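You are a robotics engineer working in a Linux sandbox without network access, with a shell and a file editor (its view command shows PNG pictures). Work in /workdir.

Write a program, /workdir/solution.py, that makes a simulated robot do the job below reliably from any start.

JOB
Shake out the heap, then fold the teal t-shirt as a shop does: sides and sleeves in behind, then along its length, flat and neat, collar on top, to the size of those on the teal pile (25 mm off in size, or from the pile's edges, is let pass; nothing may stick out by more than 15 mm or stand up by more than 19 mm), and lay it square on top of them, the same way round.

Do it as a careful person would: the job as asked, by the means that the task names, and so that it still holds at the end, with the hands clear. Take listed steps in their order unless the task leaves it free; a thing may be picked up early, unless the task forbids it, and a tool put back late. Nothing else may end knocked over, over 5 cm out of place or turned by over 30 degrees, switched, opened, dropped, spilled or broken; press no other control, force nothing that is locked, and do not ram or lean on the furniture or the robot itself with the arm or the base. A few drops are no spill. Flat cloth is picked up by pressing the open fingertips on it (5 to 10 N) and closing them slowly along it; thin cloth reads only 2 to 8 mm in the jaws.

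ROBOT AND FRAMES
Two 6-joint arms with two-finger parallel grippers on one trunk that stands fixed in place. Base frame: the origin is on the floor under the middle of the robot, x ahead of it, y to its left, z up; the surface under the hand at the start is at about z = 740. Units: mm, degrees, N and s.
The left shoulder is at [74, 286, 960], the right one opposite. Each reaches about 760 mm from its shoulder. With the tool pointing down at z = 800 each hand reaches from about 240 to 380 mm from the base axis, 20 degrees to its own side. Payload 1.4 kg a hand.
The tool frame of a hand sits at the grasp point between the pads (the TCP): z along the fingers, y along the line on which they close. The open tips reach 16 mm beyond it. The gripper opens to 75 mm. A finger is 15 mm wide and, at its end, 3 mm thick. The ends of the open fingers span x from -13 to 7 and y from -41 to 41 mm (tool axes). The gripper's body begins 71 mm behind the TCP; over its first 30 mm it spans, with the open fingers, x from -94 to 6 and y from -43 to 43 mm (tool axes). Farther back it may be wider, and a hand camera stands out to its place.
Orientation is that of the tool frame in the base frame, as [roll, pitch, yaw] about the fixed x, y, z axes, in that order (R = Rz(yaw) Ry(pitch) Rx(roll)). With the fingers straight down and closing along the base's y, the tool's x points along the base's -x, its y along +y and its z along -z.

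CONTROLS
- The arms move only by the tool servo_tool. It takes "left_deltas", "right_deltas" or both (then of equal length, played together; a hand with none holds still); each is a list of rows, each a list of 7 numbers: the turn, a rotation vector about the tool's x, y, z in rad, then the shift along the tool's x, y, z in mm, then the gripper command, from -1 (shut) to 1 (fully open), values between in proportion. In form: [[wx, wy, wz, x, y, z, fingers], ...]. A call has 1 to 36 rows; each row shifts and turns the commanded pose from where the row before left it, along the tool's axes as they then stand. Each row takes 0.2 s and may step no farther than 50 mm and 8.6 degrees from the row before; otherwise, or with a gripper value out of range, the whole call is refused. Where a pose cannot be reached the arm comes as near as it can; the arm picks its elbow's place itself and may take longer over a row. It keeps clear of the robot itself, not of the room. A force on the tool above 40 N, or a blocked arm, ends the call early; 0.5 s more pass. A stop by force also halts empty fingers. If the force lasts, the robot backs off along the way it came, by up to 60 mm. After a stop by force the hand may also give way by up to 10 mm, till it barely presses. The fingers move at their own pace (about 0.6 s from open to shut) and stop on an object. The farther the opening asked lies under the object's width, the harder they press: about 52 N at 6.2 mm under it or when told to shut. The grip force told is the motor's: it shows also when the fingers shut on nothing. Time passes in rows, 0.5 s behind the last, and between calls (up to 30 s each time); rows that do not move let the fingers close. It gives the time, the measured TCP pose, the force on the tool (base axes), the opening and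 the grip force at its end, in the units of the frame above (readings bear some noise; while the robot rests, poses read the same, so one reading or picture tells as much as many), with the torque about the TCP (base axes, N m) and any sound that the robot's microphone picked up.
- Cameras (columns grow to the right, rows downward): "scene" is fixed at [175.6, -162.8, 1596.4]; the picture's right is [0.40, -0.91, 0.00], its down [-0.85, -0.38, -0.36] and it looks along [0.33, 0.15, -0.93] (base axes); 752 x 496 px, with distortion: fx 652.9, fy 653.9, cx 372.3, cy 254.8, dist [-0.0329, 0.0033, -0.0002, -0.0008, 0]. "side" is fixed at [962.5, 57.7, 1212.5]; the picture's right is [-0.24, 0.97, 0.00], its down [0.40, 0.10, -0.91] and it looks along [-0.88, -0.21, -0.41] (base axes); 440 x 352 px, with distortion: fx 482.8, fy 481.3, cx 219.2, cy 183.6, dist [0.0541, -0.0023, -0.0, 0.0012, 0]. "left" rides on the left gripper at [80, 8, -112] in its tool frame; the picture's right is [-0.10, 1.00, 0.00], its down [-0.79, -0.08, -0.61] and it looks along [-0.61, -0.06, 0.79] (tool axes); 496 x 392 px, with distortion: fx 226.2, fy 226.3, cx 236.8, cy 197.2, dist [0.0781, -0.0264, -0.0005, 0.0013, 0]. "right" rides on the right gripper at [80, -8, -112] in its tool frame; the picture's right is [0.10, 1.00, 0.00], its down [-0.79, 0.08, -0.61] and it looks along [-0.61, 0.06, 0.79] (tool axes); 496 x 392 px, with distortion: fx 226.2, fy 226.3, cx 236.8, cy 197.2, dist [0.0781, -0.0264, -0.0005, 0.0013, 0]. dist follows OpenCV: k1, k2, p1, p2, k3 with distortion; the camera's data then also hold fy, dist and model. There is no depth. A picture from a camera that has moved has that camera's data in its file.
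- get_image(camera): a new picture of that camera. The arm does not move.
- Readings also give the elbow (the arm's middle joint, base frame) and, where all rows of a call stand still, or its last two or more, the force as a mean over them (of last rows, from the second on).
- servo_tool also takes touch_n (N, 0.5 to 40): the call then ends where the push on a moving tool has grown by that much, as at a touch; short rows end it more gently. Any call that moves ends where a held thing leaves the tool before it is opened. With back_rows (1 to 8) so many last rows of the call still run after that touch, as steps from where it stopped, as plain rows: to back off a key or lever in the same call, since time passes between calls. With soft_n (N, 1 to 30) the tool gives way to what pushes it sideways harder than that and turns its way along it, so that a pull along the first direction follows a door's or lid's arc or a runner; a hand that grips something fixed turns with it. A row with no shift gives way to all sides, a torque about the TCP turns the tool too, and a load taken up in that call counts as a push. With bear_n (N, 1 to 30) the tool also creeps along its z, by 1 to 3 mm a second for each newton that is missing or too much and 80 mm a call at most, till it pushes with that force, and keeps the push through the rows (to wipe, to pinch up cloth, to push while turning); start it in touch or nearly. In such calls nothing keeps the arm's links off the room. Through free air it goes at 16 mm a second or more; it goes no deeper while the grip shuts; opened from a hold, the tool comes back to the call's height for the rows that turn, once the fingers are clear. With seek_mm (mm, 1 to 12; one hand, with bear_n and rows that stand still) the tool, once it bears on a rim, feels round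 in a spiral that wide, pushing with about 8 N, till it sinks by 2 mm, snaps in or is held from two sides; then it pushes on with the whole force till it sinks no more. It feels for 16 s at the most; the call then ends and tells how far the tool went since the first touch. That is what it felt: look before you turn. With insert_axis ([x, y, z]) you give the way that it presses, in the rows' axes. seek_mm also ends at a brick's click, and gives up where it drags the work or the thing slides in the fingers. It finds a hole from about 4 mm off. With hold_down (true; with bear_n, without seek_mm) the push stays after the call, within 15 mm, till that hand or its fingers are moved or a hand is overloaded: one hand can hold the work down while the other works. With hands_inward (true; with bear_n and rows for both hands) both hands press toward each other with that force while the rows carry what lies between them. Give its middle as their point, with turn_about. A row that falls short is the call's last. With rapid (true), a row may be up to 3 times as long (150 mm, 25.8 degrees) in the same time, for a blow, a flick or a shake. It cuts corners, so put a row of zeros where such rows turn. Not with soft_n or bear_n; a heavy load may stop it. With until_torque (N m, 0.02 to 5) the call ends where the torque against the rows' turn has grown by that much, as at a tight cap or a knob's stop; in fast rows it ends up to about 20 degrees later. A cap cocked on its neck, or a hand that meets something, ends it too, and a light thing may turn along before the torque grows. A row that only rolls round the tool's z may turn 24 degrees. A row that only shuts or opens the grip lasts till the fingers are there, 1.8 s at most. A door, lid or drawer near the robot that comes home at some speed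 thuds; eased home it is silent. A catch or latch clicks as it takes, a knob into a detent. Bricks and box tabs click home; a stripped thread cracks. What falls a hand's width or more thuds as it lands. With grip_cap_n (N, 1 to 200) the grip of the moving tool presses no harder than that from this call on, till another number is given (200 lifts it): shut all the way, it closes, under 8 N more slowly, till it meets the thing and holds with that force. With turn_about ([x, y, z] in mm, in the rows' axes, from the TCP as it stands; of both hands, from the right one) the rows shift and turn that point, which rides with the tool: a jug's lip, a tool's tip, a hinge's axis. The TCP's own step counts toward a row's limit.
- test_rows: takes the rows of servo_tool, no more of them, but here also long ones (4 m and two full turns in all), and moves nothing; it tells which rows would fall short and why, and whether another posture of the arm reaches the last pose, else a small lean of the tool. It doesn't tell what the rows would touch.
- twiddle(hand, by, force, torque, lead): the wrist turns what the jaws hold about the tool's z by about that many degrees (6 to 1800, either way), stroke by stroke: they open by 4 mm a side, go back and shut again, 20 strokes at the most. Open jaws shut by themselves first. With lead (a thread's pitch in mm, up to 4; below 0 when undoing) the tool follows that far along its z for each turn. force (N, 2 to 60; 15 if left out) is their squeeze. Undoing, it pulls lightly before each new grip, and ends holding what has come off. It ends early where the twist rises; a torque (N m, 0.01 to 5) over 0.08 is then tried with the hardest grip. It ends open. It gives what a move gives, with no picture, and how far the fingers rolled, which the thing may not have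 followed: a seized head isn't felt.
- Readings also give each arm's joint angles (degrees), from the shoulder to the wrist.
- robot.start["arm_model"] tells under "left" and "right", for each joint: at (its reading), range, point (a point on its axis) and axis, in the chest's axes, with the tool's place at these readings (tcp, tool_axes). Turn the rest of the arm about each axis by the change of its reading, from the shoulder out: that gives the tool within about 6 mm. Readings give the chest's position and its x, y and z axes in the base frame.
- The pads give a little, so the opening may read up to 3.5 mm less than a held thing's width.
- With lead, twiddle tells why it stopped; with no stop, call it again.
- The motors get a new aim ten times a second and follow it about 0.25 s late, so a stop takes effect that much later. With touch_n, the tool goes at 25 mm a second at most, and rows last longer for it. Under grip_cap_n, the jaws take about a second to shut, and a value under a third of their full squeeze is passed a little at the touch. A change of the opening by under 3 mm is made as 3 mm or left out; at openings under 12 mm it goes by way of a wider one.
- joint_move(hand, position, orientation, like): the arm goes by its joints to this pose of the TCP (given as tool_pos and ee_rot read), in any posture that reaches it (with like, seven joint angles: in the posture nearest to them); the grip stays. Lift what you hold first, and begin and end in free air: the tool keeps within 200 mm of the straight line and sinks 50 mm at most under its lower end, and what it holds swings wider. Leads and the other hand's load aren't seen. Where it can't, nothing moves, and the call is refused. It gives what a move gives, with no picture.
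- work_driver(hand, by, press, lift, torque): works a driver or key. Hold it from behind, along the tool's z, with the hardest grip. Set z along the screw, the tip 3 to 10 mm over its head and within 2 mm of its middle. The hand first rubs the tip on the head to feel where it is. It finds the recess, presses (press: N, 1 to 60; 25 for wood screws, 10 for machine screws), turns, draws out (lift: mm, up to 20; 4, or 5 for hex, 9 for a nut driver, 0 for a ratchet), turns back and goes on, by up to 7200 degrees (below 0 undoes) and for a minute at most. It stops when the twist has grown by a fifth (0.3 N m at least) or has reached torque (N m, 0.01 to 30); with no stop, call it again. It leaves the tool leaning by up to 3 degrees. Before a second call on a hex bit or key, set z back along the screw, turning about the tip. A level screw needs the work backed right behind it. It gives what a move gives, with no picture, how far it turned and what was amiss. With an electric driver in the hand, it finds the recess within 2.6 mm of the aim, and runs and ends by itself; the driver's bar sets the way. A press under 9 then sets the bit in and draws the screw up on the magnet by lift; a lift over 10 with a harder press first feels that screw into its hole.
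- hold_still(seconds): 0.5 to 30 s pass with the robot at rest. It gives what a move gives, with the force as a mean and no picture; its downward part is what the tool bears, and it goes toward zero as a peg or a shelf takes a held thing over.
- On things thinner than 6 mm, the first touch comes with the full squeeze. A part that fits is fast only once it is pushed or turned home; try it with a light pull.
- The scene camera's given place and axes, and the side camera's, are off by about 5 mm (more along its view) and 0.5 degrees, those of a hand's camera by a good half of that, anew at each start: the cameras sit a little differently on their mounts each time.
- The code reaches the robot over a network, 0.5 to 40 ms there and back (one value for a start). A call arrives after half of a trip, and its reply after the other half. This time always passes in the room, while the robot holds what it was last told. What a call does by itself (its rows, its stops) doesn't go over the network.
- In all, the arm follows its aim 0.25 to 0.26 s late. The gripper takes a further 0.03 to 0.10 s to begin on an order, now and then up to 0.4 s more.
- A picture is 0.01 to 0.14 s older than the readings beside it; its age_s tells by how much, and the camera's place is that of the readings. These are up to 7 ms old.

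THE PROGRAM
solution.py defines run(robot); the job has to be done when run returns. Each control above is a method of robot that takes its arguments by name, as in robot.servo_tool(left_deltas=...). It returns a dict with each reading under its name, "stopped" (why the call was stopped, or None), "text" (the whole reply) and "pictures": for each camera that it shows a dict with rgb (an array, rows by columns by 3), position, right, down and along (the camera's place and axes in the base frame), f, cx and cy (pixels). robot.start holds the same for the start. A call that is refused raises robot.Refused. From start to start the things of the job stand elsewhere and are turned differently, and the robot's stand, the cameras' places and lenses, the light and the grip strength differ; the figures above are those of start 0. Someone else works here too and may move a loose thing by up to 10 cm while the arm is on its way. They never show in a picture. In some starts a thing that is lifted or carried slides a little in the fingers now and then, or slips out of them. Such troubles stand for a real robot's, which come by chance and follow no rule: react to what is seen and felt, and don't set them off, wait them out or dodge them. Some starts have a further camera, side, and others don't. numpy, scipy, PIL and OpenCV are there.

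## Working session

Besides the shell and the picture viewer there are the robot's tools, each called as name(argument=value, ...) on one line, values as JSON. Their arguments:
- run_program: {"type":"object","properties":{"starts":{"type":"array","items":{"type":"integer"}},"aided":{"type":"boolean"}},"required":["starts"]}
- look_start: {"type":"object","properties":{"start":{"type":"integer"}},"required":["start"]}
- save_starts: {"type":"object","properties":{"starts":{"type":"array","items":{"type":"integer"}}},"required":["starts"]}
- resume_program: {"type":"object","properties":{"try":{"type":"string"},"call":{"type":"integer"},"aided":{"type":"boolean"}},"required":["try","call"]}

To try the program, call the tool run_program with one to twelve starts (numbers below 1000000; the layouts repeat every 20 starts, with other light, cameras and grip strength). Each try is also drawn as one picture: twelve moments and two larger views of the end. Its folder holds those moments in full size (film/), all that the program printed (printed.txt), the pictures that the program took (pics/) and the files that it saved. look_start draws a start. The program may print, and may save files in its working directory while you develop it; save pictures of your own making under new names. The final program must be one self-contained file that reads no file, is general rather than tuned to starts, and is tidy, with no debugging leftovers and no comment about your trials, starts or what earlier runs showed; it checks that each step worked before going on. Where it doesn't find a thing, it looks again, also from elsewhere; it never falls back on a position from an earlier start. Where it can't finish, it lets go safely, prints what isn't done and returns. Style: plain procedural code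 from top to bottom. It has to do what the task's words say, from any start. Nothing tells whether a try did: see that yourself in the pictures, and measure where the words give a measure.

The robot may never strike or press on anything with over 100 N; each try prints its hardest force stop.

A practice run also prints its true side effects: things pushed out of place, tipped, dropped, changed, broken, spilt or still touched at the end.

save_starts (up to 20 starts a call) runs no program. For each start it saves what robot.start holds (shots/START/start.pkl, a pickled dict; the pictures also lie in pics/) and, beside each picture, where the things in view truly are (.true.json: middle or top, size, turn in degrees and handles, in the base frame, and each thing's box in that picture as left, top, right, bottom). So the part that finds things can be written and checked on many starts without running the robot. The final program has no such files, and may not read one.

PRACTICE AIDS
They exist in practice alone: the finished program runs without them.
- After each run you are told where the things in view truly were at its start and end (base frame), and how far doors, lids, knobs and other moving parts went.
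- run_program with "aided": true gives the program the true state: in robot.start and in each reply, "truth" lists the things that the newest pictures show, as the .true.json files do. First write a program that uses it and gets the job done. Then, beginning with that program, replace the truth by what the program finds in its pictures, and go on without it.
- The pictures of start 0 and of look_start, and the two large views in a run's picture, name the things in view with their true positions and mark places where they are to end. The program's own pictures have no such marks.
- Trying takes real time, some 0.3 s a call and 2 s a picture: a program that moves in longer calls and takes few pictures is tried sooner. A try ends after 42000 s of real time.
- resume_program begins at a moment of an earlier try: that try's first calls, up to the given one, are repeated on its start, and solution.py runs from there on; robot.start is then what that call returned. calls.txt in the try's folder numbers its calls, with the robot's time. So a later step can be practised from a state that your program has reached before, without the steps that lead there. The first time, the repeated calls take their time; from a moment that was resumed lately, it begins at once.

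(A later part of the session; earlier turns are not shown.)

```bash
cd /workdir; cat w/parts/b_see.py
```

```text
from a_motion import *
# ---------------------------------------------------------------- outlines on the table

TABLE_SIZE = (800.0, 1400.0)
BOARD_SIZE = (392.0, 322.0)
PILE_SIZE = (372.0, 286.0)
PILE_Z = TABLE_Z + 47
# Landmarks: their size, the layer of a picture that shows their edge, its height and its least step.
TABLE = {"table": (TABLE_SIZE, "light", TABLE_Z, 0.12)}
BOARD = {"board": (BOARD_SIZE, "wood", TABLE_Z + 5, 0.35)}

# The map of the table top: cell size, and the place of every cell.
CELL = 2.5
MAP_ORIGIN = np.array([50.0, -1000.0])
MAP_XY = MAP_ORIGIN + CELL * np.moveaxis(np.mgrid[:440, :640], 0, -1)


def rectangle(length, width):
    return np.array([(-1, -1), (1, -1), (1, 1), (-1, 1), (-1, -1)]) * (length / 2, width / 2)


def turned(points, degrees):
    c, s = unit(degrees)
    return np.asarray(points, float) @ np.array([[c, s], [-s, c]])


def placed(points, pose):
    """From a thing's own frame to the base frame; pose is x, y and turn."""
    return turned(points, pose[2]) + pose[:2]


def local(points, pose):
    return turned(np.asarray(points, float) - pose[:2], -pose[2])


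def inside(points, pose, size, margin=0):
    return (np.abs(local(points, pose)) < np.array(size) / 2 - margin).all(-1)


def beads(corners, spacing):
    """Points along a counter-clockwise line of corners, and their outward normals."""
    points, normals = [], []
    for a, b in zip(corners[:-1], corners[1:]):
        length = np.linalg.norm(b - a)
        count = max(1, round(length / spacing))
        points += [a + (b - a) * (k + 0.5) / count for k in range(count)]
        normals += [turned((b - a) / length, -90)] * count
    return np.array(points), np.array(normals)


def on_map(field, points):
    cells = (np.asarray(points, float) - MAP_ORIGIN) / CELL
    return ndimage.map_coordinates(np.asarray(field, np.float32), np.moveaxis(cells, -1, 0).reshape(2, -1),
                                   order=1).reshape(cells.shape[:-1])


def slopes_of(field, band):
    """The field's gradient on a map of half the size, smoothed over band mm; nan counts as no slope."""
    slopes = np.gradient(cv2.GaussianBlur(np.asarray(field, np.float32), (5, 5), 1)[::2, ::2])
    return np.array([cv2.GaussianBlur(np.nan_to_num(slope), (0, 0), band / CELL / 2) for slope in slopes])


def best_poses(slopes, points, normals, turns):
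    """For each turn, the place where a field falls off most across the outline; best first."""
    shape = (384, 480)
    spectra = np.fft.rfft2(slopes, shape)
    found = []
    for turn in turns:
        cells = np.round(turned(points, turn) / (2 * CELL)).astype(int) % shape
        kernel = np.zeros((2, *shape), np.float32)
        np.add.at(kernel, (slice(None), *cells.T), -turned(normals, turn).T)
        score = np.fft.irfft2((spectra * np.fft.rfft2(kernel).conj()).sum(0), shape)
        score = score[:slopes.shape[1], :slopes.shape[2]]
        cell = np.unravel_index(score.argmax(), score.shape)
        found.append((score[cell], np.array([*(MAP_ORIGIN + 2 * CELL * np.array(cell)), turn])))
    return [pose for _, pose in sorted(found, key=lambda item: -item[0])]


def edge_offsets(value_at, points, normals, reach, least):
    """How far along each normal the value falls most steeply; nan where it does not."""
    steps = np.arange(-reach - 4, reach + 4.01, 1.0)
    values = value_at(points[:, None] + normals[:, None] * steps[:, None])
    falls = ndimage.gaussian_filter1d(values[:, :-8] - values[:, 8:], 1.5, axis=1)
    best = np.nan_to_num(falls).argmax(1)
    sure = (falls[np.arange(len(best)), best] > least) & (best > 0) & (best < falls.shape[1] - 1)
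    return np.where(sure, steps[best + 4], np.nan)


def settle(field, points, normals, pose, reaches=(25, 12, 8)):
    """Draws an outline onto the field's edge; gives the pose and what is left at each point."""
    def offsets(reach):
        return edge_offsets(lambda p: on_map(field, p), placed(points, pose), turned(normals, pose[2]), reach, 0.3)

    pose = np.array(pose, float)
    for reach in reaches:
        off = offsets(reach)
        sure = np.isfinite(off)
        if sure.sum() < 5:
            break
        across = turned(normals[sure], pose[2])
        goal = placed(points[sure], pose) + across * off[sure, None]
        pose = pose + least_squares(
            lambda step: np.r_[((placed(points[sure], pose + step) - goal) * across).sum(1), 0.05 * step],
            np.zeros(3), loss="cauchy", f_scale=reach / 3).x
    return pose, offsets(30)


# ---------------------------------------------------------------- seeing

# Two postures of both arms; their four pictures cover the part of the table that is in reach.
VIEWS = ({"left": (2, 25, 79, 71, -43, -100), "right": (52, -2, 91, 74, -28, -106)},
         {"left": (-55, 3, 69, 79, 37, 110), "right": (-16, 24, 60, 82, -24, -110)})
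# Lower views, like the stances of the work, that serve to calibrate the arms: left x, y, heading, tilt.
NEAR_VIEWS = ((300, 300, 0, 0), (600, 300, 0, 30), (300, 200, 60, 0), (350, 330, -70, 0))
# What the shut gripper hides of its own camera's picture, in focal lengths from the centre.
GRIPPER_SHADOW = np.array([(-0.08, -0.22), (0.08, -0.22), (0.38, 0.22), (0.44, 0.41), (0.86, 0.45),
                           (0.86, 1.5), (-0.86, 1.5), (-0.86, 0.45), (-0.44, 0.41), (-0.38, 0.22)])
BEAM = (160.0, 440.0, 900.0)   # how far the robot's own beam reaches ahead, sideways and up

# How large each part of a camera's error is likely to be.
HAND_SPREAD = np.array([0.5, 0.5, 0.5, 3.5, 1.5, 3.5, 2.5, 2.5, 2.5, 0.3, 0.3, 0.3, 2, 2, 2.5])
SPREAD = {"left": HAND_SPREAD, "right": HAND_SPREAD, "scene": np.array([0.35, 0.35, 0.35, 3.5, 3.5, 3.5])}

world = {}   # the poses of the table, the board and the pile, as last seen


def prepare(picture, camera, joints=None):
    """Adds to a picture its brightness, tealness and woodness, and how far each pixel is from its rims."""
    rgb = picture["rgb"].astype(np.float32)
    clear = np.ones(rgb.shape[:2], np.uint8)
    if camera in HANDS:
        shadow = GRIPPER_SHADOW * picture["f"] + (picture["cx"], picture["cy"])
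        cv2.fillPoly(clear, [shadow.round().astype(np.int32)], 0)
    bright, spread = rgb.mean(2), np.ptp(rgb, axis=2)
    plain = (clear > 0) & (spread < 0.35 * bright)
    white = np.median(rgb[plain & (bright >= np.percentile(bright[plain], 60))], axis=0)
    red, green, blue = np.moveaxis(cv2.GaussianBlur(rgb / white, (0, 0), 0.6), -1, 0)
    light = np.log((red + green + blue) / 3 + 0.05)
    teal = np.clip((np.minimum(green, 1.15 * blue) - red) / (green + red + 0.08) / 0.27, 0, 1)
    return {**picture, "camera": camera, "joints": joints,
            "colour": np.dstack([red, green, blue]),
            "light": light, "teal": teal,
            "cloth": np.where((teal < 0.4) & (light < -1.1), np.float32("nan"), teal),
            "wood": np.clip((red - blue) / (red + blue + 0.15) / 0.27, 0, 1),
            "clear": cv2.distanceTransform(np.pad(clear, 1), cv2.DIST_L2, 3)[1:-1, 1:-1]}


def eye(picture, error=None):
    """True place and axes of the camera that took a picture."""
    camera = picture["camera"]
    error = errors[camera] if error is None else error
    place, axes = np.array(picture["position"]), np.array([picture["right"], picture["down"], picture["along"]]).T
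    if camera in HANDS:
        read_tool, read_axes = pose_for(camera, picture["joints"])
        true_tool, true_axes = true_pose(camera, picture["joints"], error)
        turn = true_axes @ read_axes.T
        place, axes = true_tool + turn @ (place - read_tool), turn @ axes
    return place + axes @ error[-3:], axes @ cv2.Rodrigues(np.radians(error[-6:-3]))[0]


def in_picture(picture, layer, points, z, error=None):
    """A layer of the picture at points of a level plane; nan where these are not in view."""
    place, axes = eye(picture, error)
    rays = (points - place[:2]) @ axes[:2] + (z - place[2]) * axes[2]
    x, y = np.moveaxis(np.clip(rays[..., :2] / np.maximum(rays[..., 2:], 1), -1.4, 1.4), -1, 0)
    k1, k2, p1, p2, k3 = picture["dist"]
    r2 = x * x + y * y
    scale = 1 + k1 * r2 + k2 * r2 ** 2 + k3 * r2 ** 3
    u = (picture["f"] * (x * scale + 2 * p1 * x * y + p2 * (r2 + 2 * x * x)) + picture["cx"]).astype(np.float32)
    v = (picture["fy"] * (y * scale + p1 * (r2 + 2 * y * y) + 2 * p2 * x * y) + picture["cy"]).astype(np.float32)
    passing = place[:2] + (points - place[:2]) * (place[2] - BEAM[2]) / (place[2] - z)
    hidden = (passing[..., 0] < BEAM[0]) & (np.abs(passing[..., 1]) < BEAM[1])
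    values = cv2.remap(picture[layer], u, v, cv2.INTER_LINEAR)
    values[hidden | (r2 > 1.95) | (cv2.remap(picture["clear"], u, v, cv2.INTER_LINEAR) < 2)] = np.nan
    return values


def chart(pictures, layer, z, past_pile=False):
    """Maps a layer at height z, each cell mostly from the picture that sees it best; nan where none does."""
    total, weights = 0, 0
    for picture in pictures:
        place, _ = eye(picture)
        slant = np.linalg.norm(MAP_XY - place[:2], axis=-1) / (place[2] - z)
        margin = np.nan_to_num(in_picture(picture, "clear", MAP_XY, z))
        values = in_picture(picture, layer, MAP_XY, z)
        weight = np.minimum(margin / 15, 1) ** 2 / (0.4 + slant ** 2) ** 4
        if past_pile:
            for height in (z, PILE_Z):
                passing = place[:2] + (MAP_XY - place[:2]) * (place[2] - height) / (place[2] - z)
                weight *= ~inside(passing, world["board"], BOARD_SIZE, -5)
        weight = (weight[..., None] if values.ndim == 3 else weight) * np.isfinite(values)
        total, weights = total + weight * np.nan_to_num(values), weights + weight
    return (total / np.where(weights > 1e-8, weights, np.nan)).astype(np.float32)


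def sightings(picture, landmarks, reach):
    """Rays to where a picture shows the landmarks' edges, with the points of the edges that they belong to."""
    place, axes = eye(picture)
    for name, (size, layer, z, least) in landmarks.items():
        points, normals = beads(rectangle(*size), 12)
        where, across = placed(points, world[name]), turned(normals, world[name][2])
        off = edge_offsets(lambda p: in_picture(picture, layer, p, z), where, across, reach, least)
        rays = np.c_[where + across * off[:, None], np.full(len(off), z)] - place
        pixel = np.maximum((rays ** 2).sum(1) / (place[2] - z) / 230, 1.2)
        shaded = (normals[:, 0] > 0.5) & (name == "table")   # the wall's shadow blurs the far edge
        sure = pixel < 9
        yield name, z, rays[sure] @ axes, points[sure], normals[sure], (pixel + 12 * shaded)[sure]


def align(pictures, landmarks, reaches, cameras=()):
    """Adjusts the landmarks' poses, and these cameras' errors, till all pictures agree on the landmarks' edges."""
    unknowns = {**{camera: errors[camera] for camera in cameras}, **{name: world[name] for name in landmarks}}
    state = np.concatenate(list(unknowns.values()))
    cuts = np.cumsum([len(value) for value in unknowns.values()])[:-1]
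    prior = np.diag(np.concatenate([SPREAD[camera] ** -2 for camera in cameras] + [np.zeros(3 * len(landmarks))]))

    def misfit(values):
        trial, terms = dict(zip(unknowns, np.split(values, cuts))), []
        for picture, edges in zip(pictures, seen):
            place, axes = eye(picture, trial.get(picture["camera"]))
            for name, z, rays, points, normals, pixel in edges:
                rays = rays @ axes.T
                hits = place[:2] + rays[:, :2] * (z - place[2]) / rays[:, 2:]
                terms.append(((local(hits, trial[name]) - points) * normals).sum(1) / pixel)
        return np.concatenate(terms)

    for reach in reaches:
        seen = [list(sightings(picture, landmarks, reach)) for picture in pictures]
        off = misfit(state)
        slopes = np.array([misfit(state + nudge) - off for nudge in 0.01 * np.eye(len(state))]).T / 0.01
        step = np.zeros(len(state))
        for tolerance in np.geomspace(reach / 3, max(0.5, reach / 12), 12):
            weighted = slopes.T * 0.3 / tolerance ** 2 / (1 + ((off + slopes @ step) / tolerance) ** 2)
            step = -np.linalg.solve(weighted @ slopes + prior + 1e-3 * np.eye(len(state)),
                                    weighted @ off + prior @ state)
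        state = state + step
        for name, value in zip(unknowns, np.split(state, cuts)):
            (errors if name in errors else world)[name] = value


def best_wrist(pictures, landmarks):
    """Tries all likely offsets of a wrist and gives those that show the landmarks' edges best."""
    trials = np.mgrid[-9:9.1:1, -4:4.1:1, -10:10.1:1.25].reshape(3, -1).T @ np.eye(3, len(HAND_SPREAD), 3)
    oddness = ((trials / HAND_SPREAD) ** 2).sum(1)
    trials, score = trials[oddness < 10], -oddness[oddness < 10] / 4
    for name, (size, layer, z, least) in landmarks.items():
        points, normals = beads(rectangle(*size), 25)
        where, across = placed(points, world[name]), turned(normals, world[name][2])
        line = where[:, None] + across[:, None] * np.array([-35, -12, 12])[:, None]
        for index, trial in enumerate(trials):
            for picture in pictures:
                deep, inside, outside = in_picture(picture, layer, line, z, trial).T
                score[index] += np.nansum(np.clip((inside - outside) / least, 0, 2) * (deep > outside))
    return trials[score.argmax()]


def calibrate(high, low):
    """Finds the table, the board, and how the arms and cameras truly stand against their readings."""
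    slopes = sum(slopes_of(in_picture(picture, "light", MAP_XY, TABLE_Z), 20) for picture in high)
    world["table"] = best_poses(slopes, *beads(rectangle(*TABLE_SIZE), 20), range(-30, 31, 2))[0]
    align(high, TABLE, (80, 60, 40, 20), errors)
    slopes = sum(slopes_of(in_picture(picture, "teal", MAP_XY, PILE_Z), 15) for picture in high)
    world["board"] = best_poses(slopes, *beads(rectangle(*PILE_SIZE), 10), range(-44, 45, 2))[0]
    align(high, TABLE | BOARD, (35, 20), errors)
    for hand in HANDS:
        errors[hand] = best_wrist([picture for picture in high if picture["camera"] == hand], TABLE | BOARD)
    align(high + low, TABLE | BOARD, (30, 25, 20, 12, 8, 6, 6), errors)


def find_board(pictures):
    wood = np.where(inside(MAP_XY, world["table"], TABLE_SIZE, -40), chart(pictures, "wood", TABLE_Z + 5), np.nan)
    world["board"] = best_poses(slopes_of(wood, 5), *beads(rectangle(*BOARD_SIZE), 10), range(-44, 45, 2))[0]
    align(pictures, BOARD, (15, 8, 6))


def take_picture(camera):
    joints = joints_for(camera, *aim[camera][:2]) if camera in HANDS else None
    return prepare(robot.get_image(camera=camera)["pictures"][camera], camera, joints)


def look(hands=HANDS):
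    """Pictures of the table from above, by the cameras of these empty hands."""
    pictures = []
    for view in VIEWS:
        sweep({hand: [view[hand]] for hand in hands}, grip=-1, rest=1)
        pictures += [take_picture(hand) for hand in hands]
    sweep({hand: [REST[hand]] for hand in hands})
    return pictures


def find_bearings():
    """Looks from above and from nearby, and calibrates by what is seen."""
    high, low = [take_picture("scene")] + look(), []
    for x, y, heading, tilt in NEAR_VIEWS:
        sweep({hand: [joints_for(hand, np.array([x, y * SIDE[hand], 940.0]), tool_axes(heading * SIDE[hand], tilt))]
               for hand in HANDS}, rest=1)
        low += [take_picture(hand) for hand in HANDS]
    sweep({hand: [REST[hand]] for hand in HANDS})
    calibrate(high, low)
```

```bash
cd /workdir; cat w/parts/c_hands.py
```

```text
from b_see import *
# ---------------------------------------------------------------- working with the fingertips

FINGER = 14.0   # from the grasp point to where cloth is held, along the fingers
SLANT = 0.55   # how far off square the board can be pushed
# The hand's camera and body: where they are on the tool, how far the robot's beam keeps them off, and their girth.
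BULKY_PARTS = (((80, 0, -112), (201, 490, 892), 30), ((-44, 0, -100), (252, 540, 1060), 55))
SWIVELS, TILTS = np.meshgrid(np.arange(-90, 91, 5.0), np.arange(-30, 124, 3.0), indexing="ij")


def tip_of(hand, read=False):
    """Where the fingertips are told to be, or where they are read to be, corrected."""
    axes = Rotation.from_euler("xyz", readings[hand + "_ee_rot"], degrees=True).as_matrix()
    position, axes = true_pose(hand, joints_for(hand, *((measured(hand), axes) if read else aim[hand][:2])))
    return position + FINGER * axes[:, 2]


def stance(hand):
    """Heading and tilt of the tool, as it is told to be."""
    axes = true_pose(hand, joints_for(hand, *aim[hand][:2]))[1]
    heading = wrap(bearing(axes[:, 1]) - 90)
    return heading, np.degrees(np.arctan2(axes[:2, 2] @ unit(heading), -axes[2, 2]))


def options(hand, tip, heading, firmness=1.0, floor=TABLE_Z, lean=0, finger=FINGER):
    """Joint angles and awkwardness of every stance that puts the fingertips here; inf where none does."""
    axes = tool_axes(heading + SWIVELS, TILTS)
    joints = true_joints(hand, tip - finger * axes[..., 2], axes)
    room = np.minimum(joints - JOINT_LOW, JOINT_HIGH - joints)
    clear = max(tip[2], floor + 6) + axes[..., 2, :] @ (100, 0, -112 - finger) > floor + 22
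    tool, axes = pose_for(hand, joints)
    for part, keep_out, girth in BULKY_PARTS:
        place = tool + axes @ part
        clear &= (np.abs(place) > keep_out).any(-1)
        clear &= local(place[..., :2], world["table"])[..., 1] < TABLE_SIZE[1] / 2 + 60 - girth
    cost = firmness * (SWIVELS / 20) ** 2 + ((TILTS - lean) / (12 if lean else 50)) ** 2
    cost += (np.maximum(0, 10 - room) ** 2).sum(-1) / 60
    return joints, np.where(clear & (room.min(-1) > 0), cost, np.inf)


def awkwardness(hand, tip, heading=0.0, firmness=1.0, floor=TABLE_Z):
    return options(hand, tip, heading, firmness, floor)[1].min()


def postures(hand, tips, headings, firmness=1.0, floor=TABLE_Z, lean=0, start=None):
    """The smoothest and least awkward joint angles along a path of the fingertips."""
    def change(swivel, tilt):
        return ((SWIVELS - swivel) / 5) ** 2 + ((TILTS - tilt) / 6) ** 2

    totals, choices = [], []
    total = np.zeros(SWIVELS.shape) if start is None else change(start[0] - headings[0], start[1])
    steps = -np.add.outer(np.arange(-3, 4) ** 2, (np.arange(-6, 7) / 2) ** 2)
    for tip, heading in zip(tips, headings):
        joints, cost = options(hand, tip, heading, firmness, floor, lean)
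        total = ndimage.grey_erosion(total, structure=steps, mode="nearest") + cost
        if not np.isfinite(total.min()):
            raise Trouble(f"the {hand} hand cannot reach {np.round(tip)}")
        totals.append(total)
        choices.append(joints)
    path, onward = [], 0
    for total, joints in zip(totals[::-1], choices[::-1]):
        best = np.unravel_index((total + onward).argmin(), total.shape)
        onward = change(SWIVELS[best], TILTS[best])
        path.append(joints[best])
    return path[::-1]


def carry(paths, headings=None, pace=45, firmness=1.0, floor=TABLE_Z, lean=0, grip=None, rest=0):
    """Moves the fingertips together along lines of points, turning evenly to the given headings."""
    corners = {hand: np.array([tip_of(hand), *path], float) for hand, path in paths.items()}
    legs = np.max([np.linalg.norm(np.diff(points, axis=0), axis=1) for points in corners.values()], axis=0)
    turn = max(abs(heading - stance(hand)[0]) for hand, heading in headings.items()) if headings else 0
    counts = np.ceil(np.maximum(legs / pace, turn / 8 * legs / (legs.sum() + 1e-6))).clip(1).astype(int)
    routes = {}
    for hand, points in corners.items():
        tips = np.vstack([np.linspace(a, b, count + 1)[1:] for a, b, count in zip(points, points[1:], counts)])
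        first = stance(hand)
        turning = np.linspace(first[0], headings[hand] if headings else first[0], len(tips) + 1)[1:]
        routes[hand] = postures(hand, tips, turning, firmness, floor, lean, first)
    sweep(routes, 140, grip, rest)


def shift(moves, grip=None, rows=1):
    """Small moves of the hands that leave their turn as it is."""
    play({hand: [(aim[hand][0] + np.array(move) * k / rows, aim[hand][1]) for k in range(1, rows + 1)]
          for hand, move in moves.items()}, grip)


def retire(hands):
    """Takes empty hands up and back to where they rest."""
    routes = {}
    for hand in hands:
        joints = joints_for(hand, *aim[hand][:2])
        raised = joints - (0, 25, 0, 0, 0, 0) if aim[hand][0][2] < 1000 else joints
        routes[hand] = [raised, REST[hand]]
    sweep(routes)


def peek(hand, spot, offsets=(-90, 90)):
    """Pictures of the table before and behind a spot, by the camera of an empty hand."""
    pictures = []
    for offset in offsets:
        joints, cost = options(hand, at_height(np.add(spot, (offset, 0)), TABLE_Z), 0, 3, finger=320)
        sweep({hand: [joints[np.unravel_index(cost.argmin(), cost.shape)]]}, grip=-1, rest=1)
        pictures.append(take_picture(hand))
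    return pictures


def hover(spots, headings, grip, firmness, lean=0):
    """Brings open hands from above to just over their spots."""
    routes = {}
    for hand, spot in spots.items():
        tips = [at_height(spot, TABLE_Z + height) for height in (170, 120, 70, 18)]
        routes[hand] = postures(hand, tips, [headings[hand]] * 4, firmness, lean=lean)
    sweep({hand: route[:3] for hand, route in routes.items()}, grip=grip)
    sweep({hand: route[3:] for hand, route in routes.items()}, pace=30)


def pinch(spots, headings, opening=0.4, firmness=1.0, lean=0):
    """Presses the open fingertips on the cloth and shuts them along it, across the heading."""
    hover(spots, headings, opening, firmness, lean)
    for depth in (14, 24):
        moves = {}
        for hand, spot in spots.items():
            softness = max(0, np.linalg.norm(spot - shoulder(hand)[:2]) - 400) / 22
            moves[hand] = at_height(0.7 * (spot - tip_of(hand, read=True)[:2]).clip(-10, 10),
                                    TABLE_Z - depth - softness - tip_of(hand)[2])
        shift(moves, rows=3)
        shift({hand: (0, 0, 0) for hand in spots}, grip=-1)
        holding.update(hand for hand in spots if readings[hand + "_grip_width"] > 1)
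        spots = {hand: spot for hand, spot in spots.items() if hand not in holding}
        if not spots:
            return
        shift({hand: (0, 0, TABLE_Z + 25 - tip_of(hand)[2]) for hand in spots}, grip=opening, rows=3)
    raise Trouble("the fingers did not pick up the cloth")


def let_go(hands, floor=TABLE_Z):
    """Opens the hands and draws them up."""
    holding.difference_update(hands)
    shift({hand: (0, 0, 0) for hand in hands}, grip=-0.2)
    carry({hand: [tip_of(hand) + 40 * UP, at_height(tip_of(hand), max(tip_of(hand)[2] + 50, floor + 200))]
           for hand in hands}, firmness=0.3, floor=floor)


def gap():
    return np.linalg.norm(tip_of("left", read=True) - tip_of("right", read=True))


def pull_taut():
    """Moves the hands apart till the cloth between them holds them back; gives its length."""
    across = tip_of("left") - tip_of("right")
    across /= np.linalg.norm(across)
    while gap() < 860:
        strain = np.linalg.norm(tip_of("left") - tip_of("right")) - gap()
        if strain > 30:
            return gap()
        carry({hand: [tip_of(hand) + (50 - strain) / 2 * SIDE[hand] * across] for hand in HANDS}, firmness=0.3)
    raise Trouble("the hands do not hold the same cloth")


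def shake(hands, stroke, times=2):
    carry({hand: [tip_of(hand) + np.array(stroke) * out for out in (1, 1, 0, 0) * times] for hand in hands},
          pace=140, firmness=0.3)


def farthest(hand, start, direction, z, most, heading):
    """How far from start, up to most, the fingertips reach with ease at height z."""
    for distance in np.arange(most, 0, -10.0):
        if awkwardness(hand, at_height(start + distance * unit(direction), z), heading, 0.3) < 7:
            return distance
    raise Trouble(f"the {hand} hand cannot reach out")


def moved(pose, step):
    """A pose shifted along its own axes."""
    return np.array([*placed(step, pose), pose[2]])


def push_line(board, goal):
    """Where a fingertip starts, meets the board's edge and ends, to push it to the goal and turn it on the way."""
    move = local(goal[:2], board)
    way = np.array([np.clip(move[0] / abs(move[1]), -SLANT, SLANT), np.sign(move[1])])
    distance = min(abs(move[1]), 220)
    lever = np.radians(goal[2] - board[2]) * 110 / np.expm1(distance / 275)
    contact = -way * (BOARD_SIZE[1] / 2 + 3) + (np.clip(lever, -30, 30) * way[1], 0)
    for nearer in range(0, 121, 20):
        line = placed(contact - (nearer, 0) + np.outer([-16, 0, min(distance + 10, 240 - 1.5 * nearer)], way), board)
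        if awkwardness("right", at_height(line[0], TABLE_Z), board[2], 10) < 8:
            return line
    raise Trouble("the board's edge is out of reach")


def move_board(goal, good):
    """Pushes the board towards a goal with the right hand's shut fingers till it is seen in a good place."""
    for _ in range(5):
        board = world["board"]
        if good(board) or abs(local(goal[:2], board)[1]) < 8:
            return
        start, contact, end = push_line(board, goal)
        hover({"right": start}, {"right": board[2]}, -1, 10)
        carry({"right": [at_height(point, TABLE_Z + 1) for point in (start, end)]}, {"right": board[2]}, 15, 10)
        clear = end + start - contact
        carry({"right": [at_height(clear, TABLE_Z + 10), at_height(clear, TABLE_Z + 190)]}, firmness=3)
        retire(["right"])
        find_board(look())
    raise Trouble("the board would not slide to its place")
```

```bash
cd /workdir; cat w/parts/d_shirt.py
```

```text
from c_hands import *
# ---------------------------------------------------------------- the shirt

# The shirt's own frame starts in the middle of its hem; x runs across it and y to the collar.
HALF_OUTLINE = np.array([(231, 0), (238, 395), (278, 380), (368, 492), (338, 528), (213, 607),
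                         (93, 657), (78, 673), (50, 658), (20, 652)], float)
OUTLINE = np.vstack([HALF_OUTLINE, HALF_OUTLINE[::-1] * (-1, 1), HALF_OUTLINE[:1]])
FOLD = PILE_SIZE[1] / 2
DRAG = 80.0   # how far the shirt is drawn along as its near side goes under it
# Where the hands take the shoulder and the hem for a side fold: the fold rolls out beyond them.
GRIPS = {"left": np.array([118.0, 638.0]), "right": np.array([104.0, 6.0])}


def largest_patch(field):
    labels, count = ndimage.label(ndimage.binary_opening(field > 0.5, iterations=2))
    sizes = np.bincount(labels.ravel())[1:]
    if not count or sizes.max() * CELL ** 2 < 8000:
        raise Trouble("the shirt is not in sight")
    return ndimage.binary_fill_holes(ndimage.binary_dilation(labels == 1 + sizes.argmax(), iterations=3, mask=field > 0.5))


def cloth_on_table(pictures, z=TABLE_Z + 3):
    """A map that is 1 on the shirt, 0 on the bare table and nan where neither is seen; and the shirt's cells."""
    field = chart(pictures, "cloth", z, past_pile=True)
    shirt = largest_patch(field)
    return np.where(shirt, np.fmax(field, ndimage.binary_erosion(shirt, iterations=2)), field), shirt


def heap_on_table():
    """The cells that the shirt covers in every view, so that its height adds nothing to its outline."""
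    pictures = look()
    views = [in_picture(picture, "cloth", MAP_XY, TABLE_Z + 6) for picture in pictures]
    views.append(np.where(np.abs(MAP_XY[..., 1] + 40) < 240,
                          in_picture(take_picture("scene"), "cloth", MAP_XY, TABLE_Z + 6), np.nan))
    return largest_patch(np.where(inside(MAP_XY, world["board"], BOARD_SIZE, -10), 0, np.fmin.reduce(views)))


def outermost_tip(shirt, origin):
    """The shirt's tip that is farthest from origin: where to pinch it, and the way that it points."""
    points = MAP_XY[shirt]
    tip = points[np.linalg.norm(points - origin, axis=1).argmax()]
    direction = bearing(tip - points[np.linalg.norm(points - tip, axis=1) < 60].mean(0))
    tip = points[np.linalg.norm(points - tip, axis=1) < 25].mean(0)
    return tip, direction


def across(direction, hand, spot):
    """The heading at which the jaws shut along a direction."""
    outward = bearing(spot - shoulder(hand)[:2]) / 2
    return outward + wrap(2 * (direction + 90 - outward)) / 2


def piece(wanted):
    points, normals = beads(OUTLINE, 8)
    keep = wanted(*points.T)
    return points[keep], normals[keep]


HEM_PIECE = piece(lambda x, y: (x > -90) & (y < 180))
FAR_SHOULDER_PIECE = piece(lambda x, y: (x > -110) & (y > 590))
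NEAR_SLEEVE_PIECE = piece(lambda x, y: (x < 90) & (y > 300))


def fit(field, outline, pose, tolerance=5):
    """Settles a piece of the outline on the map; gives its pose and the share of it that fits."""
    pose, off = settle(field, *outline, pose)
    return pose, np.mean(np.abs(off) < tolerance)


def search(field, outline, turns, tolerance=5):
    poses = best_poses(slopes_of(field, tolerance + 1), *outline, turns)
    return max((fit(field, outline, pose, tolerance) for pose in poses[:5]), key=lambda found: found[1])


def on_table(points, margin):
    return inside(points, world["table"], TABLE_SIZE, margin).all()


def choose_bed():
    """Where to lay the shirt for its folds: collar to the left, on the table and well in reach."""
    def fits(bed):
        points = placed([(-FOLD, 0), (-FOLD, 640), (FOLD, 680)], bed)
        return on_table(points, 25) and points[:2, 0].min() > 255 and points[1, 1] < 385

    return min(filter(fits, np.mgrid[380:540:5, -470:-220:10, -12:13:1].reshape(3, -1).T.astype(float)),
               key=lambda bed: abs(placed((0, 320), bed)[0] - 440) - 0.5 * bed[1] + 2 * abs(bed[2]))


def board_places(side, turn):
    """Places on the table to which the board can be pushed from where it belongs, the nearest first."""
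    for distance in range(0, 520, 10):
        for slant in sorted(np.linspace(-0.9, 0.9, 9) * SLANT, key=abs):
            pose = np.array([*placed(distance * np.array([slant, side]), world["home"]), turn])
            if on_table(placed(rectangle(*BOARD_SIZE), pose), -25):
                yield pose


def make_room():
    """Slides the board to the right till it is clear of the bed, but still in reach."""
    def effort(pose):
        return (np.linalg.norm(placed((0, -BOARD_SIZE[1] / 2), pose) - shoulder("right")[:2]).clip(570)
                + 0.3 * np.linalg.norm(pose - world["home"]))

    def room(pose):
        return -local(placed(rectangle(*BOARD_SIZE), pose), world["bed"])[:, 1].max()

    goal = min((pose for pose in board_places(-1, world["bed"][2]) if room(pose) > 50), key=effort)
    move_board(goal, lambda pose: room(pose) > 33)


def bring_board():
    """Slides the board up to the folded shirt, where both hands can lay that on the pile."""
    def reachable(pose):
        return all(awkwardness(hand, at_height(placed((x, 125 * SIDE[hand]), pose), PILE_Z + z),
                               pose[2] + PACKET_HEADINGS[hand], 0.3, PILE_Z) < 7
                   for hand in HANDS for x, z in ((200, 370), (-175, 10)))

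    beside = placed((-20, -FOLD - BOARD_SIZE[1] / 2 - 45), world["packet"])
    goal = min(board_places(1, world["packet"][2]), key=lambda pose: np.linalg.norm((pose[:2] - beside) * (1, 5)))
    print("board goal", goal, reachable(goal), reachable(goal - (0, 20, 0)))
    move_board(goal, lambda pose: reachable(pose) and pose[1] > goal[1] - 30)


def lay_down(ends, direction, hanging, headings, height=8, floor=TABLE_Z):
    """Lets the hanging cloth touch down in that direction from the ends and draws it to them, so that it lies flat."""
    out = min(farthest(hand, ends[hand], direction, floor + hanging, hanging + 40, headings[hand]) for hand in HANDS)
    carry({hand: [at_height(ends[hand] + out * unit(direction), floor + hanging)] for hand in HANDS},
          headings, firmness=0.3)
    carry({hand: [at_height(ends[hand], floor + height + 15), at_height(ends[hand], floor + height)] for hand in HANDS},
          headings, 40, 0.3, floor)


def hold_up(middle, direction, length, z):
    """Raises the cloth between the hands, level and taut; gives its length."""
    line = {hand: middle + SIDE[hand] * length / 2 * unit(direction + 90) for hand in HANDS}
    carry({hand: [at_height(tip_of(hand), max(tip_of(hand)[2], TABLE_Z + 90)), at_height(line[hand], z)]
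           for hand in HANDS}, dict.fromkeys(HANDS, direction), 60, 0.3)
    return pull_taut()


def pinch_tip(hand, shirt, origin):
    spot, direction = outermost_tip(shirt, origin)
    pinch({hand: spot}, {hand: across(direction, hand, spot)})


def take_heap():
    """Takes the shirt by its outermost tip, with the left hand if that reaches it."""
    shirt = heap_on_table()
    middle = MAP_XY[shirt].mean(0)
    shirt &= np.min([np.linalg.norm(MAP_XY - shoulder(hand)[:2], axis=-1) for hand in HANDS], axis=0) < 680
    shirt &= inside(MAP_XY, world["table"], TABLE_SIZE, 15) & (MAP_XY[..., 0] > 250)
    spot, _ = outermost_tip(shirt, middle)
    pinch_tip("left" if np.linalg.norm(spot - shoulder("left")[:2]) < 650 else "right", shirt, middle)


def hand_over():
    """The right hand trails the shirt to the left, where the left hand takes the same tip."""
    carry({"right": [at_height(tip_of("right"), max(tip_of("right")[2], 900)), (420, -200, 1400), (420, -170, 1100),
                     (420, 120, TABLE_Z + 50), (420, 170, TABLE_Z + 15)]}, {"right": 45}, 60, 0.1)
    let_go(["right"])
    retire(["right"])
    pinch_tip("left", heap_on_table(), (420, -400))


def shake_out():
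    """Shakes the shirt from the left hand, and takes the trailing corner with the right; gives their distance."""
    sweep({"right": [(-35, -10, 85, 75, 0, 0)]})
    for trail in ([(390, 130, 1410), (430, 290, 1260)], [(390, 60, 1140), (430, 290, 1020)]):
        carry({"left": [at_height(tip_of("left"), max(tip_of("left")[2], 900)), (400, -60, 1300), (360, -50, 1490)]},
              {"left": -45}, 60, 0.1)
        shake(["left"], (-60, 110, 0))
        carry({"left": trail}, {"left": 0}, 40, 0.1)
        _, shirt = cloth_on_table(peek("right", (380, -70)))
        if MAP_XY[shirt][:, 1].min() < 150:
            pinch_tip("right", shirt & (MAP_XY[..., 1] < 200), (430, 490))
            return hold_up(np.array([450.0, world["bed"][1] + 325]), 0, min(gap(), 630), 1290)
        sweep({"right": [(-35, -10, 85, 75, 0, 0)]})
    raise Trouble("the shirt does not hang down from the hand")


def open_shoulder():
    """Regrips till the hands hold a sleeve and the opposite corner of the hem, and lays the other shoulder open."""
    for attempt in range(10):
        if "left" not in holding:
            retire(["left"])
            hand_over()
        length = shake_out()
        print("diagonal", length)
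        if length < 705:
            let_go(["right" if length > 600 and attempt % 3 < 2 else "left"])
            continue
        middle = world["bed"][1] + 325
        shake(HANDS, (-130, 0, 0))
        lay_down({hand: np.array([740, middle - 50 + SIDE[hand] * (length + 16) / 2]) for hand in HANDS},
                 180, 450, dict.fromkeys(HANDS, 0), 75)
        let_go(["left"])
        field, _ = cloth_on_table(peek("left", (400, middle + 40)))
        pose, share = search(field, NEAR_SLEEVE_PIECE, range(27, 64, 3), 14)
        print("shoulder", pose, share)
        if share > 0.55:
            return pose
    raise Trouble("the shirt would not open")


def lay_on_bed():
    """Lifts the shirt by a shoulder and a corner of the hem, swings it out and draws it flat onto the bed."""
    bed, headings = world["bed"], dict.fromkeys(HANDS, world["bed"][2])
    half = hold_up(placed((20, 305), bed), bed[2], 545, 1310) / 2 + 8
    print("line", 2 * half - 16)
    shake(HANDS, (-130, 0, 0))
    ends = {hand: placed((DRAG - 212, 305 + SIDE[hand] * half), bed) for hand in HANDS}
    outs = {hand: ends[hand] + farthest(hand, ends[hand], bed[2], TABLE_Z + 560, 520, bed[2]) * unit(bed[2])
            for hand in HANDS}
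    print("outs", outs, ends)
    carry({hand: [at_height(outs[hand], TABLE_Z + z) for z in (560, 330)] for hand in HANDS}, headings, 125, 0.3)
    carry({hand: [at_height(ends[hand], TABLE_Z + 12)] for hand in HANDS}, headings, 40, 0.3)
    let_go(HANDS)
    retire(HANDS)


def spread_out():
    """From a heap to a flat shirt."""
    take_heap()
    pose = open_shoulder()
    pinch({"left": placed((-208, 598), pose)}, {"left": pose[2]})
    lay_on_bed()


def tuck(side, ends):
    """Lifts the fold line between the hands till the side beyond it hangs free, and lays the shirt over that."""
    turn = bearing(ends["left"] - ends["right"]) - 90
    middle, half = (ends["left"] + ends["right"]) / 2, gap() / 2 + 8

    def path(*steps):
        return {hand: [at_height(middle + turned((-side * inward, half * SIDE[hand]), turn), TABLE_Z + z)
                       for inward, z in steps] for hand in HANDS}

    rise = path((150, 165), (240, 255))
    carry({hand: [at_height(tip_of(hand, read=True), TABLE_Z + 50), *rise[hand]] for hand in HANDS},
          dict.fromkeys(HANDS, turn), 45, 3, lean=-30 * side)
    devrun.snap()
    carry(path((185, 200), (90, 115), (28, 50), (0, 10)), dict.fromkeys(HANDS, turn), 35, 3, lean=-30 * side)
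    print("tuck", ends, [tip_of(hand, read=True) for hand in HANDS], np.array([stance(hand) for hand in HANDS]).ravel())
    devrun.snap()
    let_go(HANDS)
    retire(HANDS)


def fold_near_side():
    """Lifts the near fold line till that side hangs free, and draws the shirt over it onto the bed."""
    _, frames = inspect()
    pinch({hand: placed(GRIPS[hand] * (-1, 1), frames[hand]) for hand in HANDS}, {hand: frames[hand][2] for hand in HANDS})
    tuck(-1, {hand: placed(GRIPS[hand] * (-1, 1), world["bed"]) for hand in HANDS})


def edge_at(field, pose, start, end, reach=45):
    """How far the cloth's edge lies outside of a line in the frame of pose; outside is on the line's right."""
    points, normals = beads(np.array([start, end], float), 8)
    off = edge_offsets(lambda p: on_map(field, p), placed(points, pose), turned(normals, pose[2]), reach, 0.3)
    if np.isfinite(off).mean() < 0.3:
        raise Trouble("an edge of the shirt is not where it should be")
    return np.nanmedian(off)


def inspect():
    pictures = look()
    field, shirt = cloth_on_table(pictures)
    hem, hem_share = search(field, HEM_PIECE, world["bed"][2] + np.arange(-21, 22, 3))
    top, top_share = search(field, FAR_SHOULDER_PIECE, world["bed"][2] + np.arange(-21, 22, 3))
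    chest = placed(np.mgrid[-70:71:5, 380:531:5].reshape(2, -1).T, top)
    print_share = np.mean(on_map(chart(pictures, "teal", TABLE_Z + 3), chest) < 0.4)
    print("inspect", hem, hem_share, top, top_share, "print", print_share)
    if min(hem_share, top_share) < 0.5 or print_share < 0.05:
        raise Trouble("the shirt does not lie flat and face up")
    return field, {"left": top, "right": hem}


def fold_far_side():
    """Lifts the far fold line till that side hangs free, and lays it back with the side under it."""
    field, frames = inspect()
    print("near fold too wide by", [edge_at(field, frames[hand], (-FOLD, y + 120), (-FOLD, y), 100) for hand, y in zip(HANDS, (480, 40))])
    spots = {hand: placed(GRIPS[hand], frames[hand]) for hand in HANDS}
    pinch(spots, {hand: frames[hand][2] for hand in HANDS})
    tuck(1, {hand: spots[hand] + 5 * unit(frames[hand][2]) for hand in HANDS})


STRIP = np.array([(-FOLD, 0), (FOLD, 0), (FOLD, 636), *OUTLINE[6:14], (-FOLD, 636), (-FOLD, 0)])
CREASE = 292.0
SKEWS = {"left": -35, "right": 20}   # by this the hands stand turned against the crease, so that they pass each other
PACKET_HEADINGS = {"left": -90, "right": 80}


def fold_length():
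    """Lifts the strip by its middle, turns it collar forward and lays it down doubled."""
    field, _ = cloth_on_table(look(), TABLE_Z + 7)
    pose, share = search(field, beads(STRIP, 8), world["bed"][2] + np.arange(-14, 15, 2), 12)
    print("strip", pose, share, [(round(edge_at(field, pose, (-FOLD, y + 60), (-FOLD, y))),
                                  round(edge_at(field, pose, (FOLD, y), (FOLD, y + 60)))) for y in range(10, 600, 110)],
          edge_at(field, pose, (-100, 0), (100, 0)), edge_at(field, pose, (25, 652), (-25, 652)))
    near = -FOLD - edge_at(field, pose, (-FOLD, CREASE + 40), (-FOLD, CREASE - 40))
    far = FOLD + edge_at(field, pose, (FOLD, CREASE - 40), (FOLD, CREASE + 40))
    crease, half = moved(pose, ((near + far) / 2, CREASE)) + (0, 0, 90), (far - near) / 2 - 14
    pinch({hand: placed((0, SIDE[hand] * half), crease) for hand in HANDS},
          {hand: pose[2] + SKEWS[hand] for hand in HANDS}, lean=32)
    poses = [np.array([x, y, min(world["table"][2] / 2, 0)]) for x in range(490, 560, 5) for y in range(0, 161, 5)]
    world["packet"] = max((pose for pose in poses if on_table(placed(rectangle(*PILE_SIZE), pose), 5)),
                          key=lambda pose: pose[1] - pose[0])
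    place = moved(world["packet"], (-PILE_SIZE[0] / 2, 0))

    def path(poses, z):
        return {hand: [at_height(placed((0, SIDE[hand] * (half + 4)), pose), TABLE_Z + z) for pose in poses] for hand in HANDS}

    raised = moved(crease, (100, 0)) - (0, 0, 15)
    carry(path([crease], 70), pace=35, lean=40)
    carry(path([raised], 400), {"left": pose[2] - 55, "right": pose[2] + 15}, 35, lean=50)
    devrun.snap(("side", "scene"))
    headings = {"left": place[2] - 95, "right": place[2] - 60}
    carry(path(np.linspace(raised, moved(place, (200, 0)), 5)[1:], 410), {"left": place[2] - 60, "right": place[2]}, 35)
    devrun.snap(("side", "scene"))
    lay_down({hand: placed((0, SIDE[hand] * (half + 4)), place) for hand in HANDS}, place[2], 390, headings, 15)
    devrun.snap(("side", "scene"))
    let_go(HANDS)
    retire(HANDS)


def find_packet(pictures):
    field, _ = cloth_on_table(pictures, TABLE_Z + 14)
    pose, share = search(field, beads(rectangle(*PILE_SIZE), 8), range(-24, 25, 2))
    corners = rectangle(*PILE_SIZE)
    edges = [edge_at(field, pose, a, b) for a, b in zip(corners, corners[1:])]
    print("packet", pose, share, edges)
    return pose, edges


def stack():
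    """Takes the folded shirt by its fold and lays it on the pile."""
    pictures = look()
    find_board(pictures)
    pose, (right, far, left, near) = find_packet(pictures)
    sides = {"left": FOLD + left - 22, "right": -FOLD - right + 22}
    pinch({hand: placed((-PILE_SIZE[0] / 2 - near + 14, sides[hand]), pose) for hand in HANDS},
          {hand: pose[2] + PACKET_HEADINGS[hand] for hand in HANDS}, 0.6)
    half = (sides["left"] - sides["right"]) / 2 + 6
    carry({hand: [at_height(placed((x, (left - right) / 2 + SIDE[hand] * half), pose), TABLE_Z + z)
                  for x, z in ((-165, 50), (100, 380), (100, 450))] for hand in HANDS}, pace=35, firmness=0.3)
    devrun.snap(("side", "scene"))
    pile = moved(world["board"], (-8, 4)) + (0, 0, 1)
    lay_down({hand: placed((-PILE_SIZE[0] / 2 + 14, SIDE[hand] * half), pile) for hand in HANDS}, pile[2], 390,
             {hand: pile[2] + PACKET_HEADINGS[hand] for hand in HANDS}, 15, PILE_Z)
    let_go(HANDS, PILE_Z)
    retire(HANDS)


def put_board_back():
    home = world["home"]
    move_board(home, lambda pose: abs(local(home[:2], pose)[1]) < 15)
```

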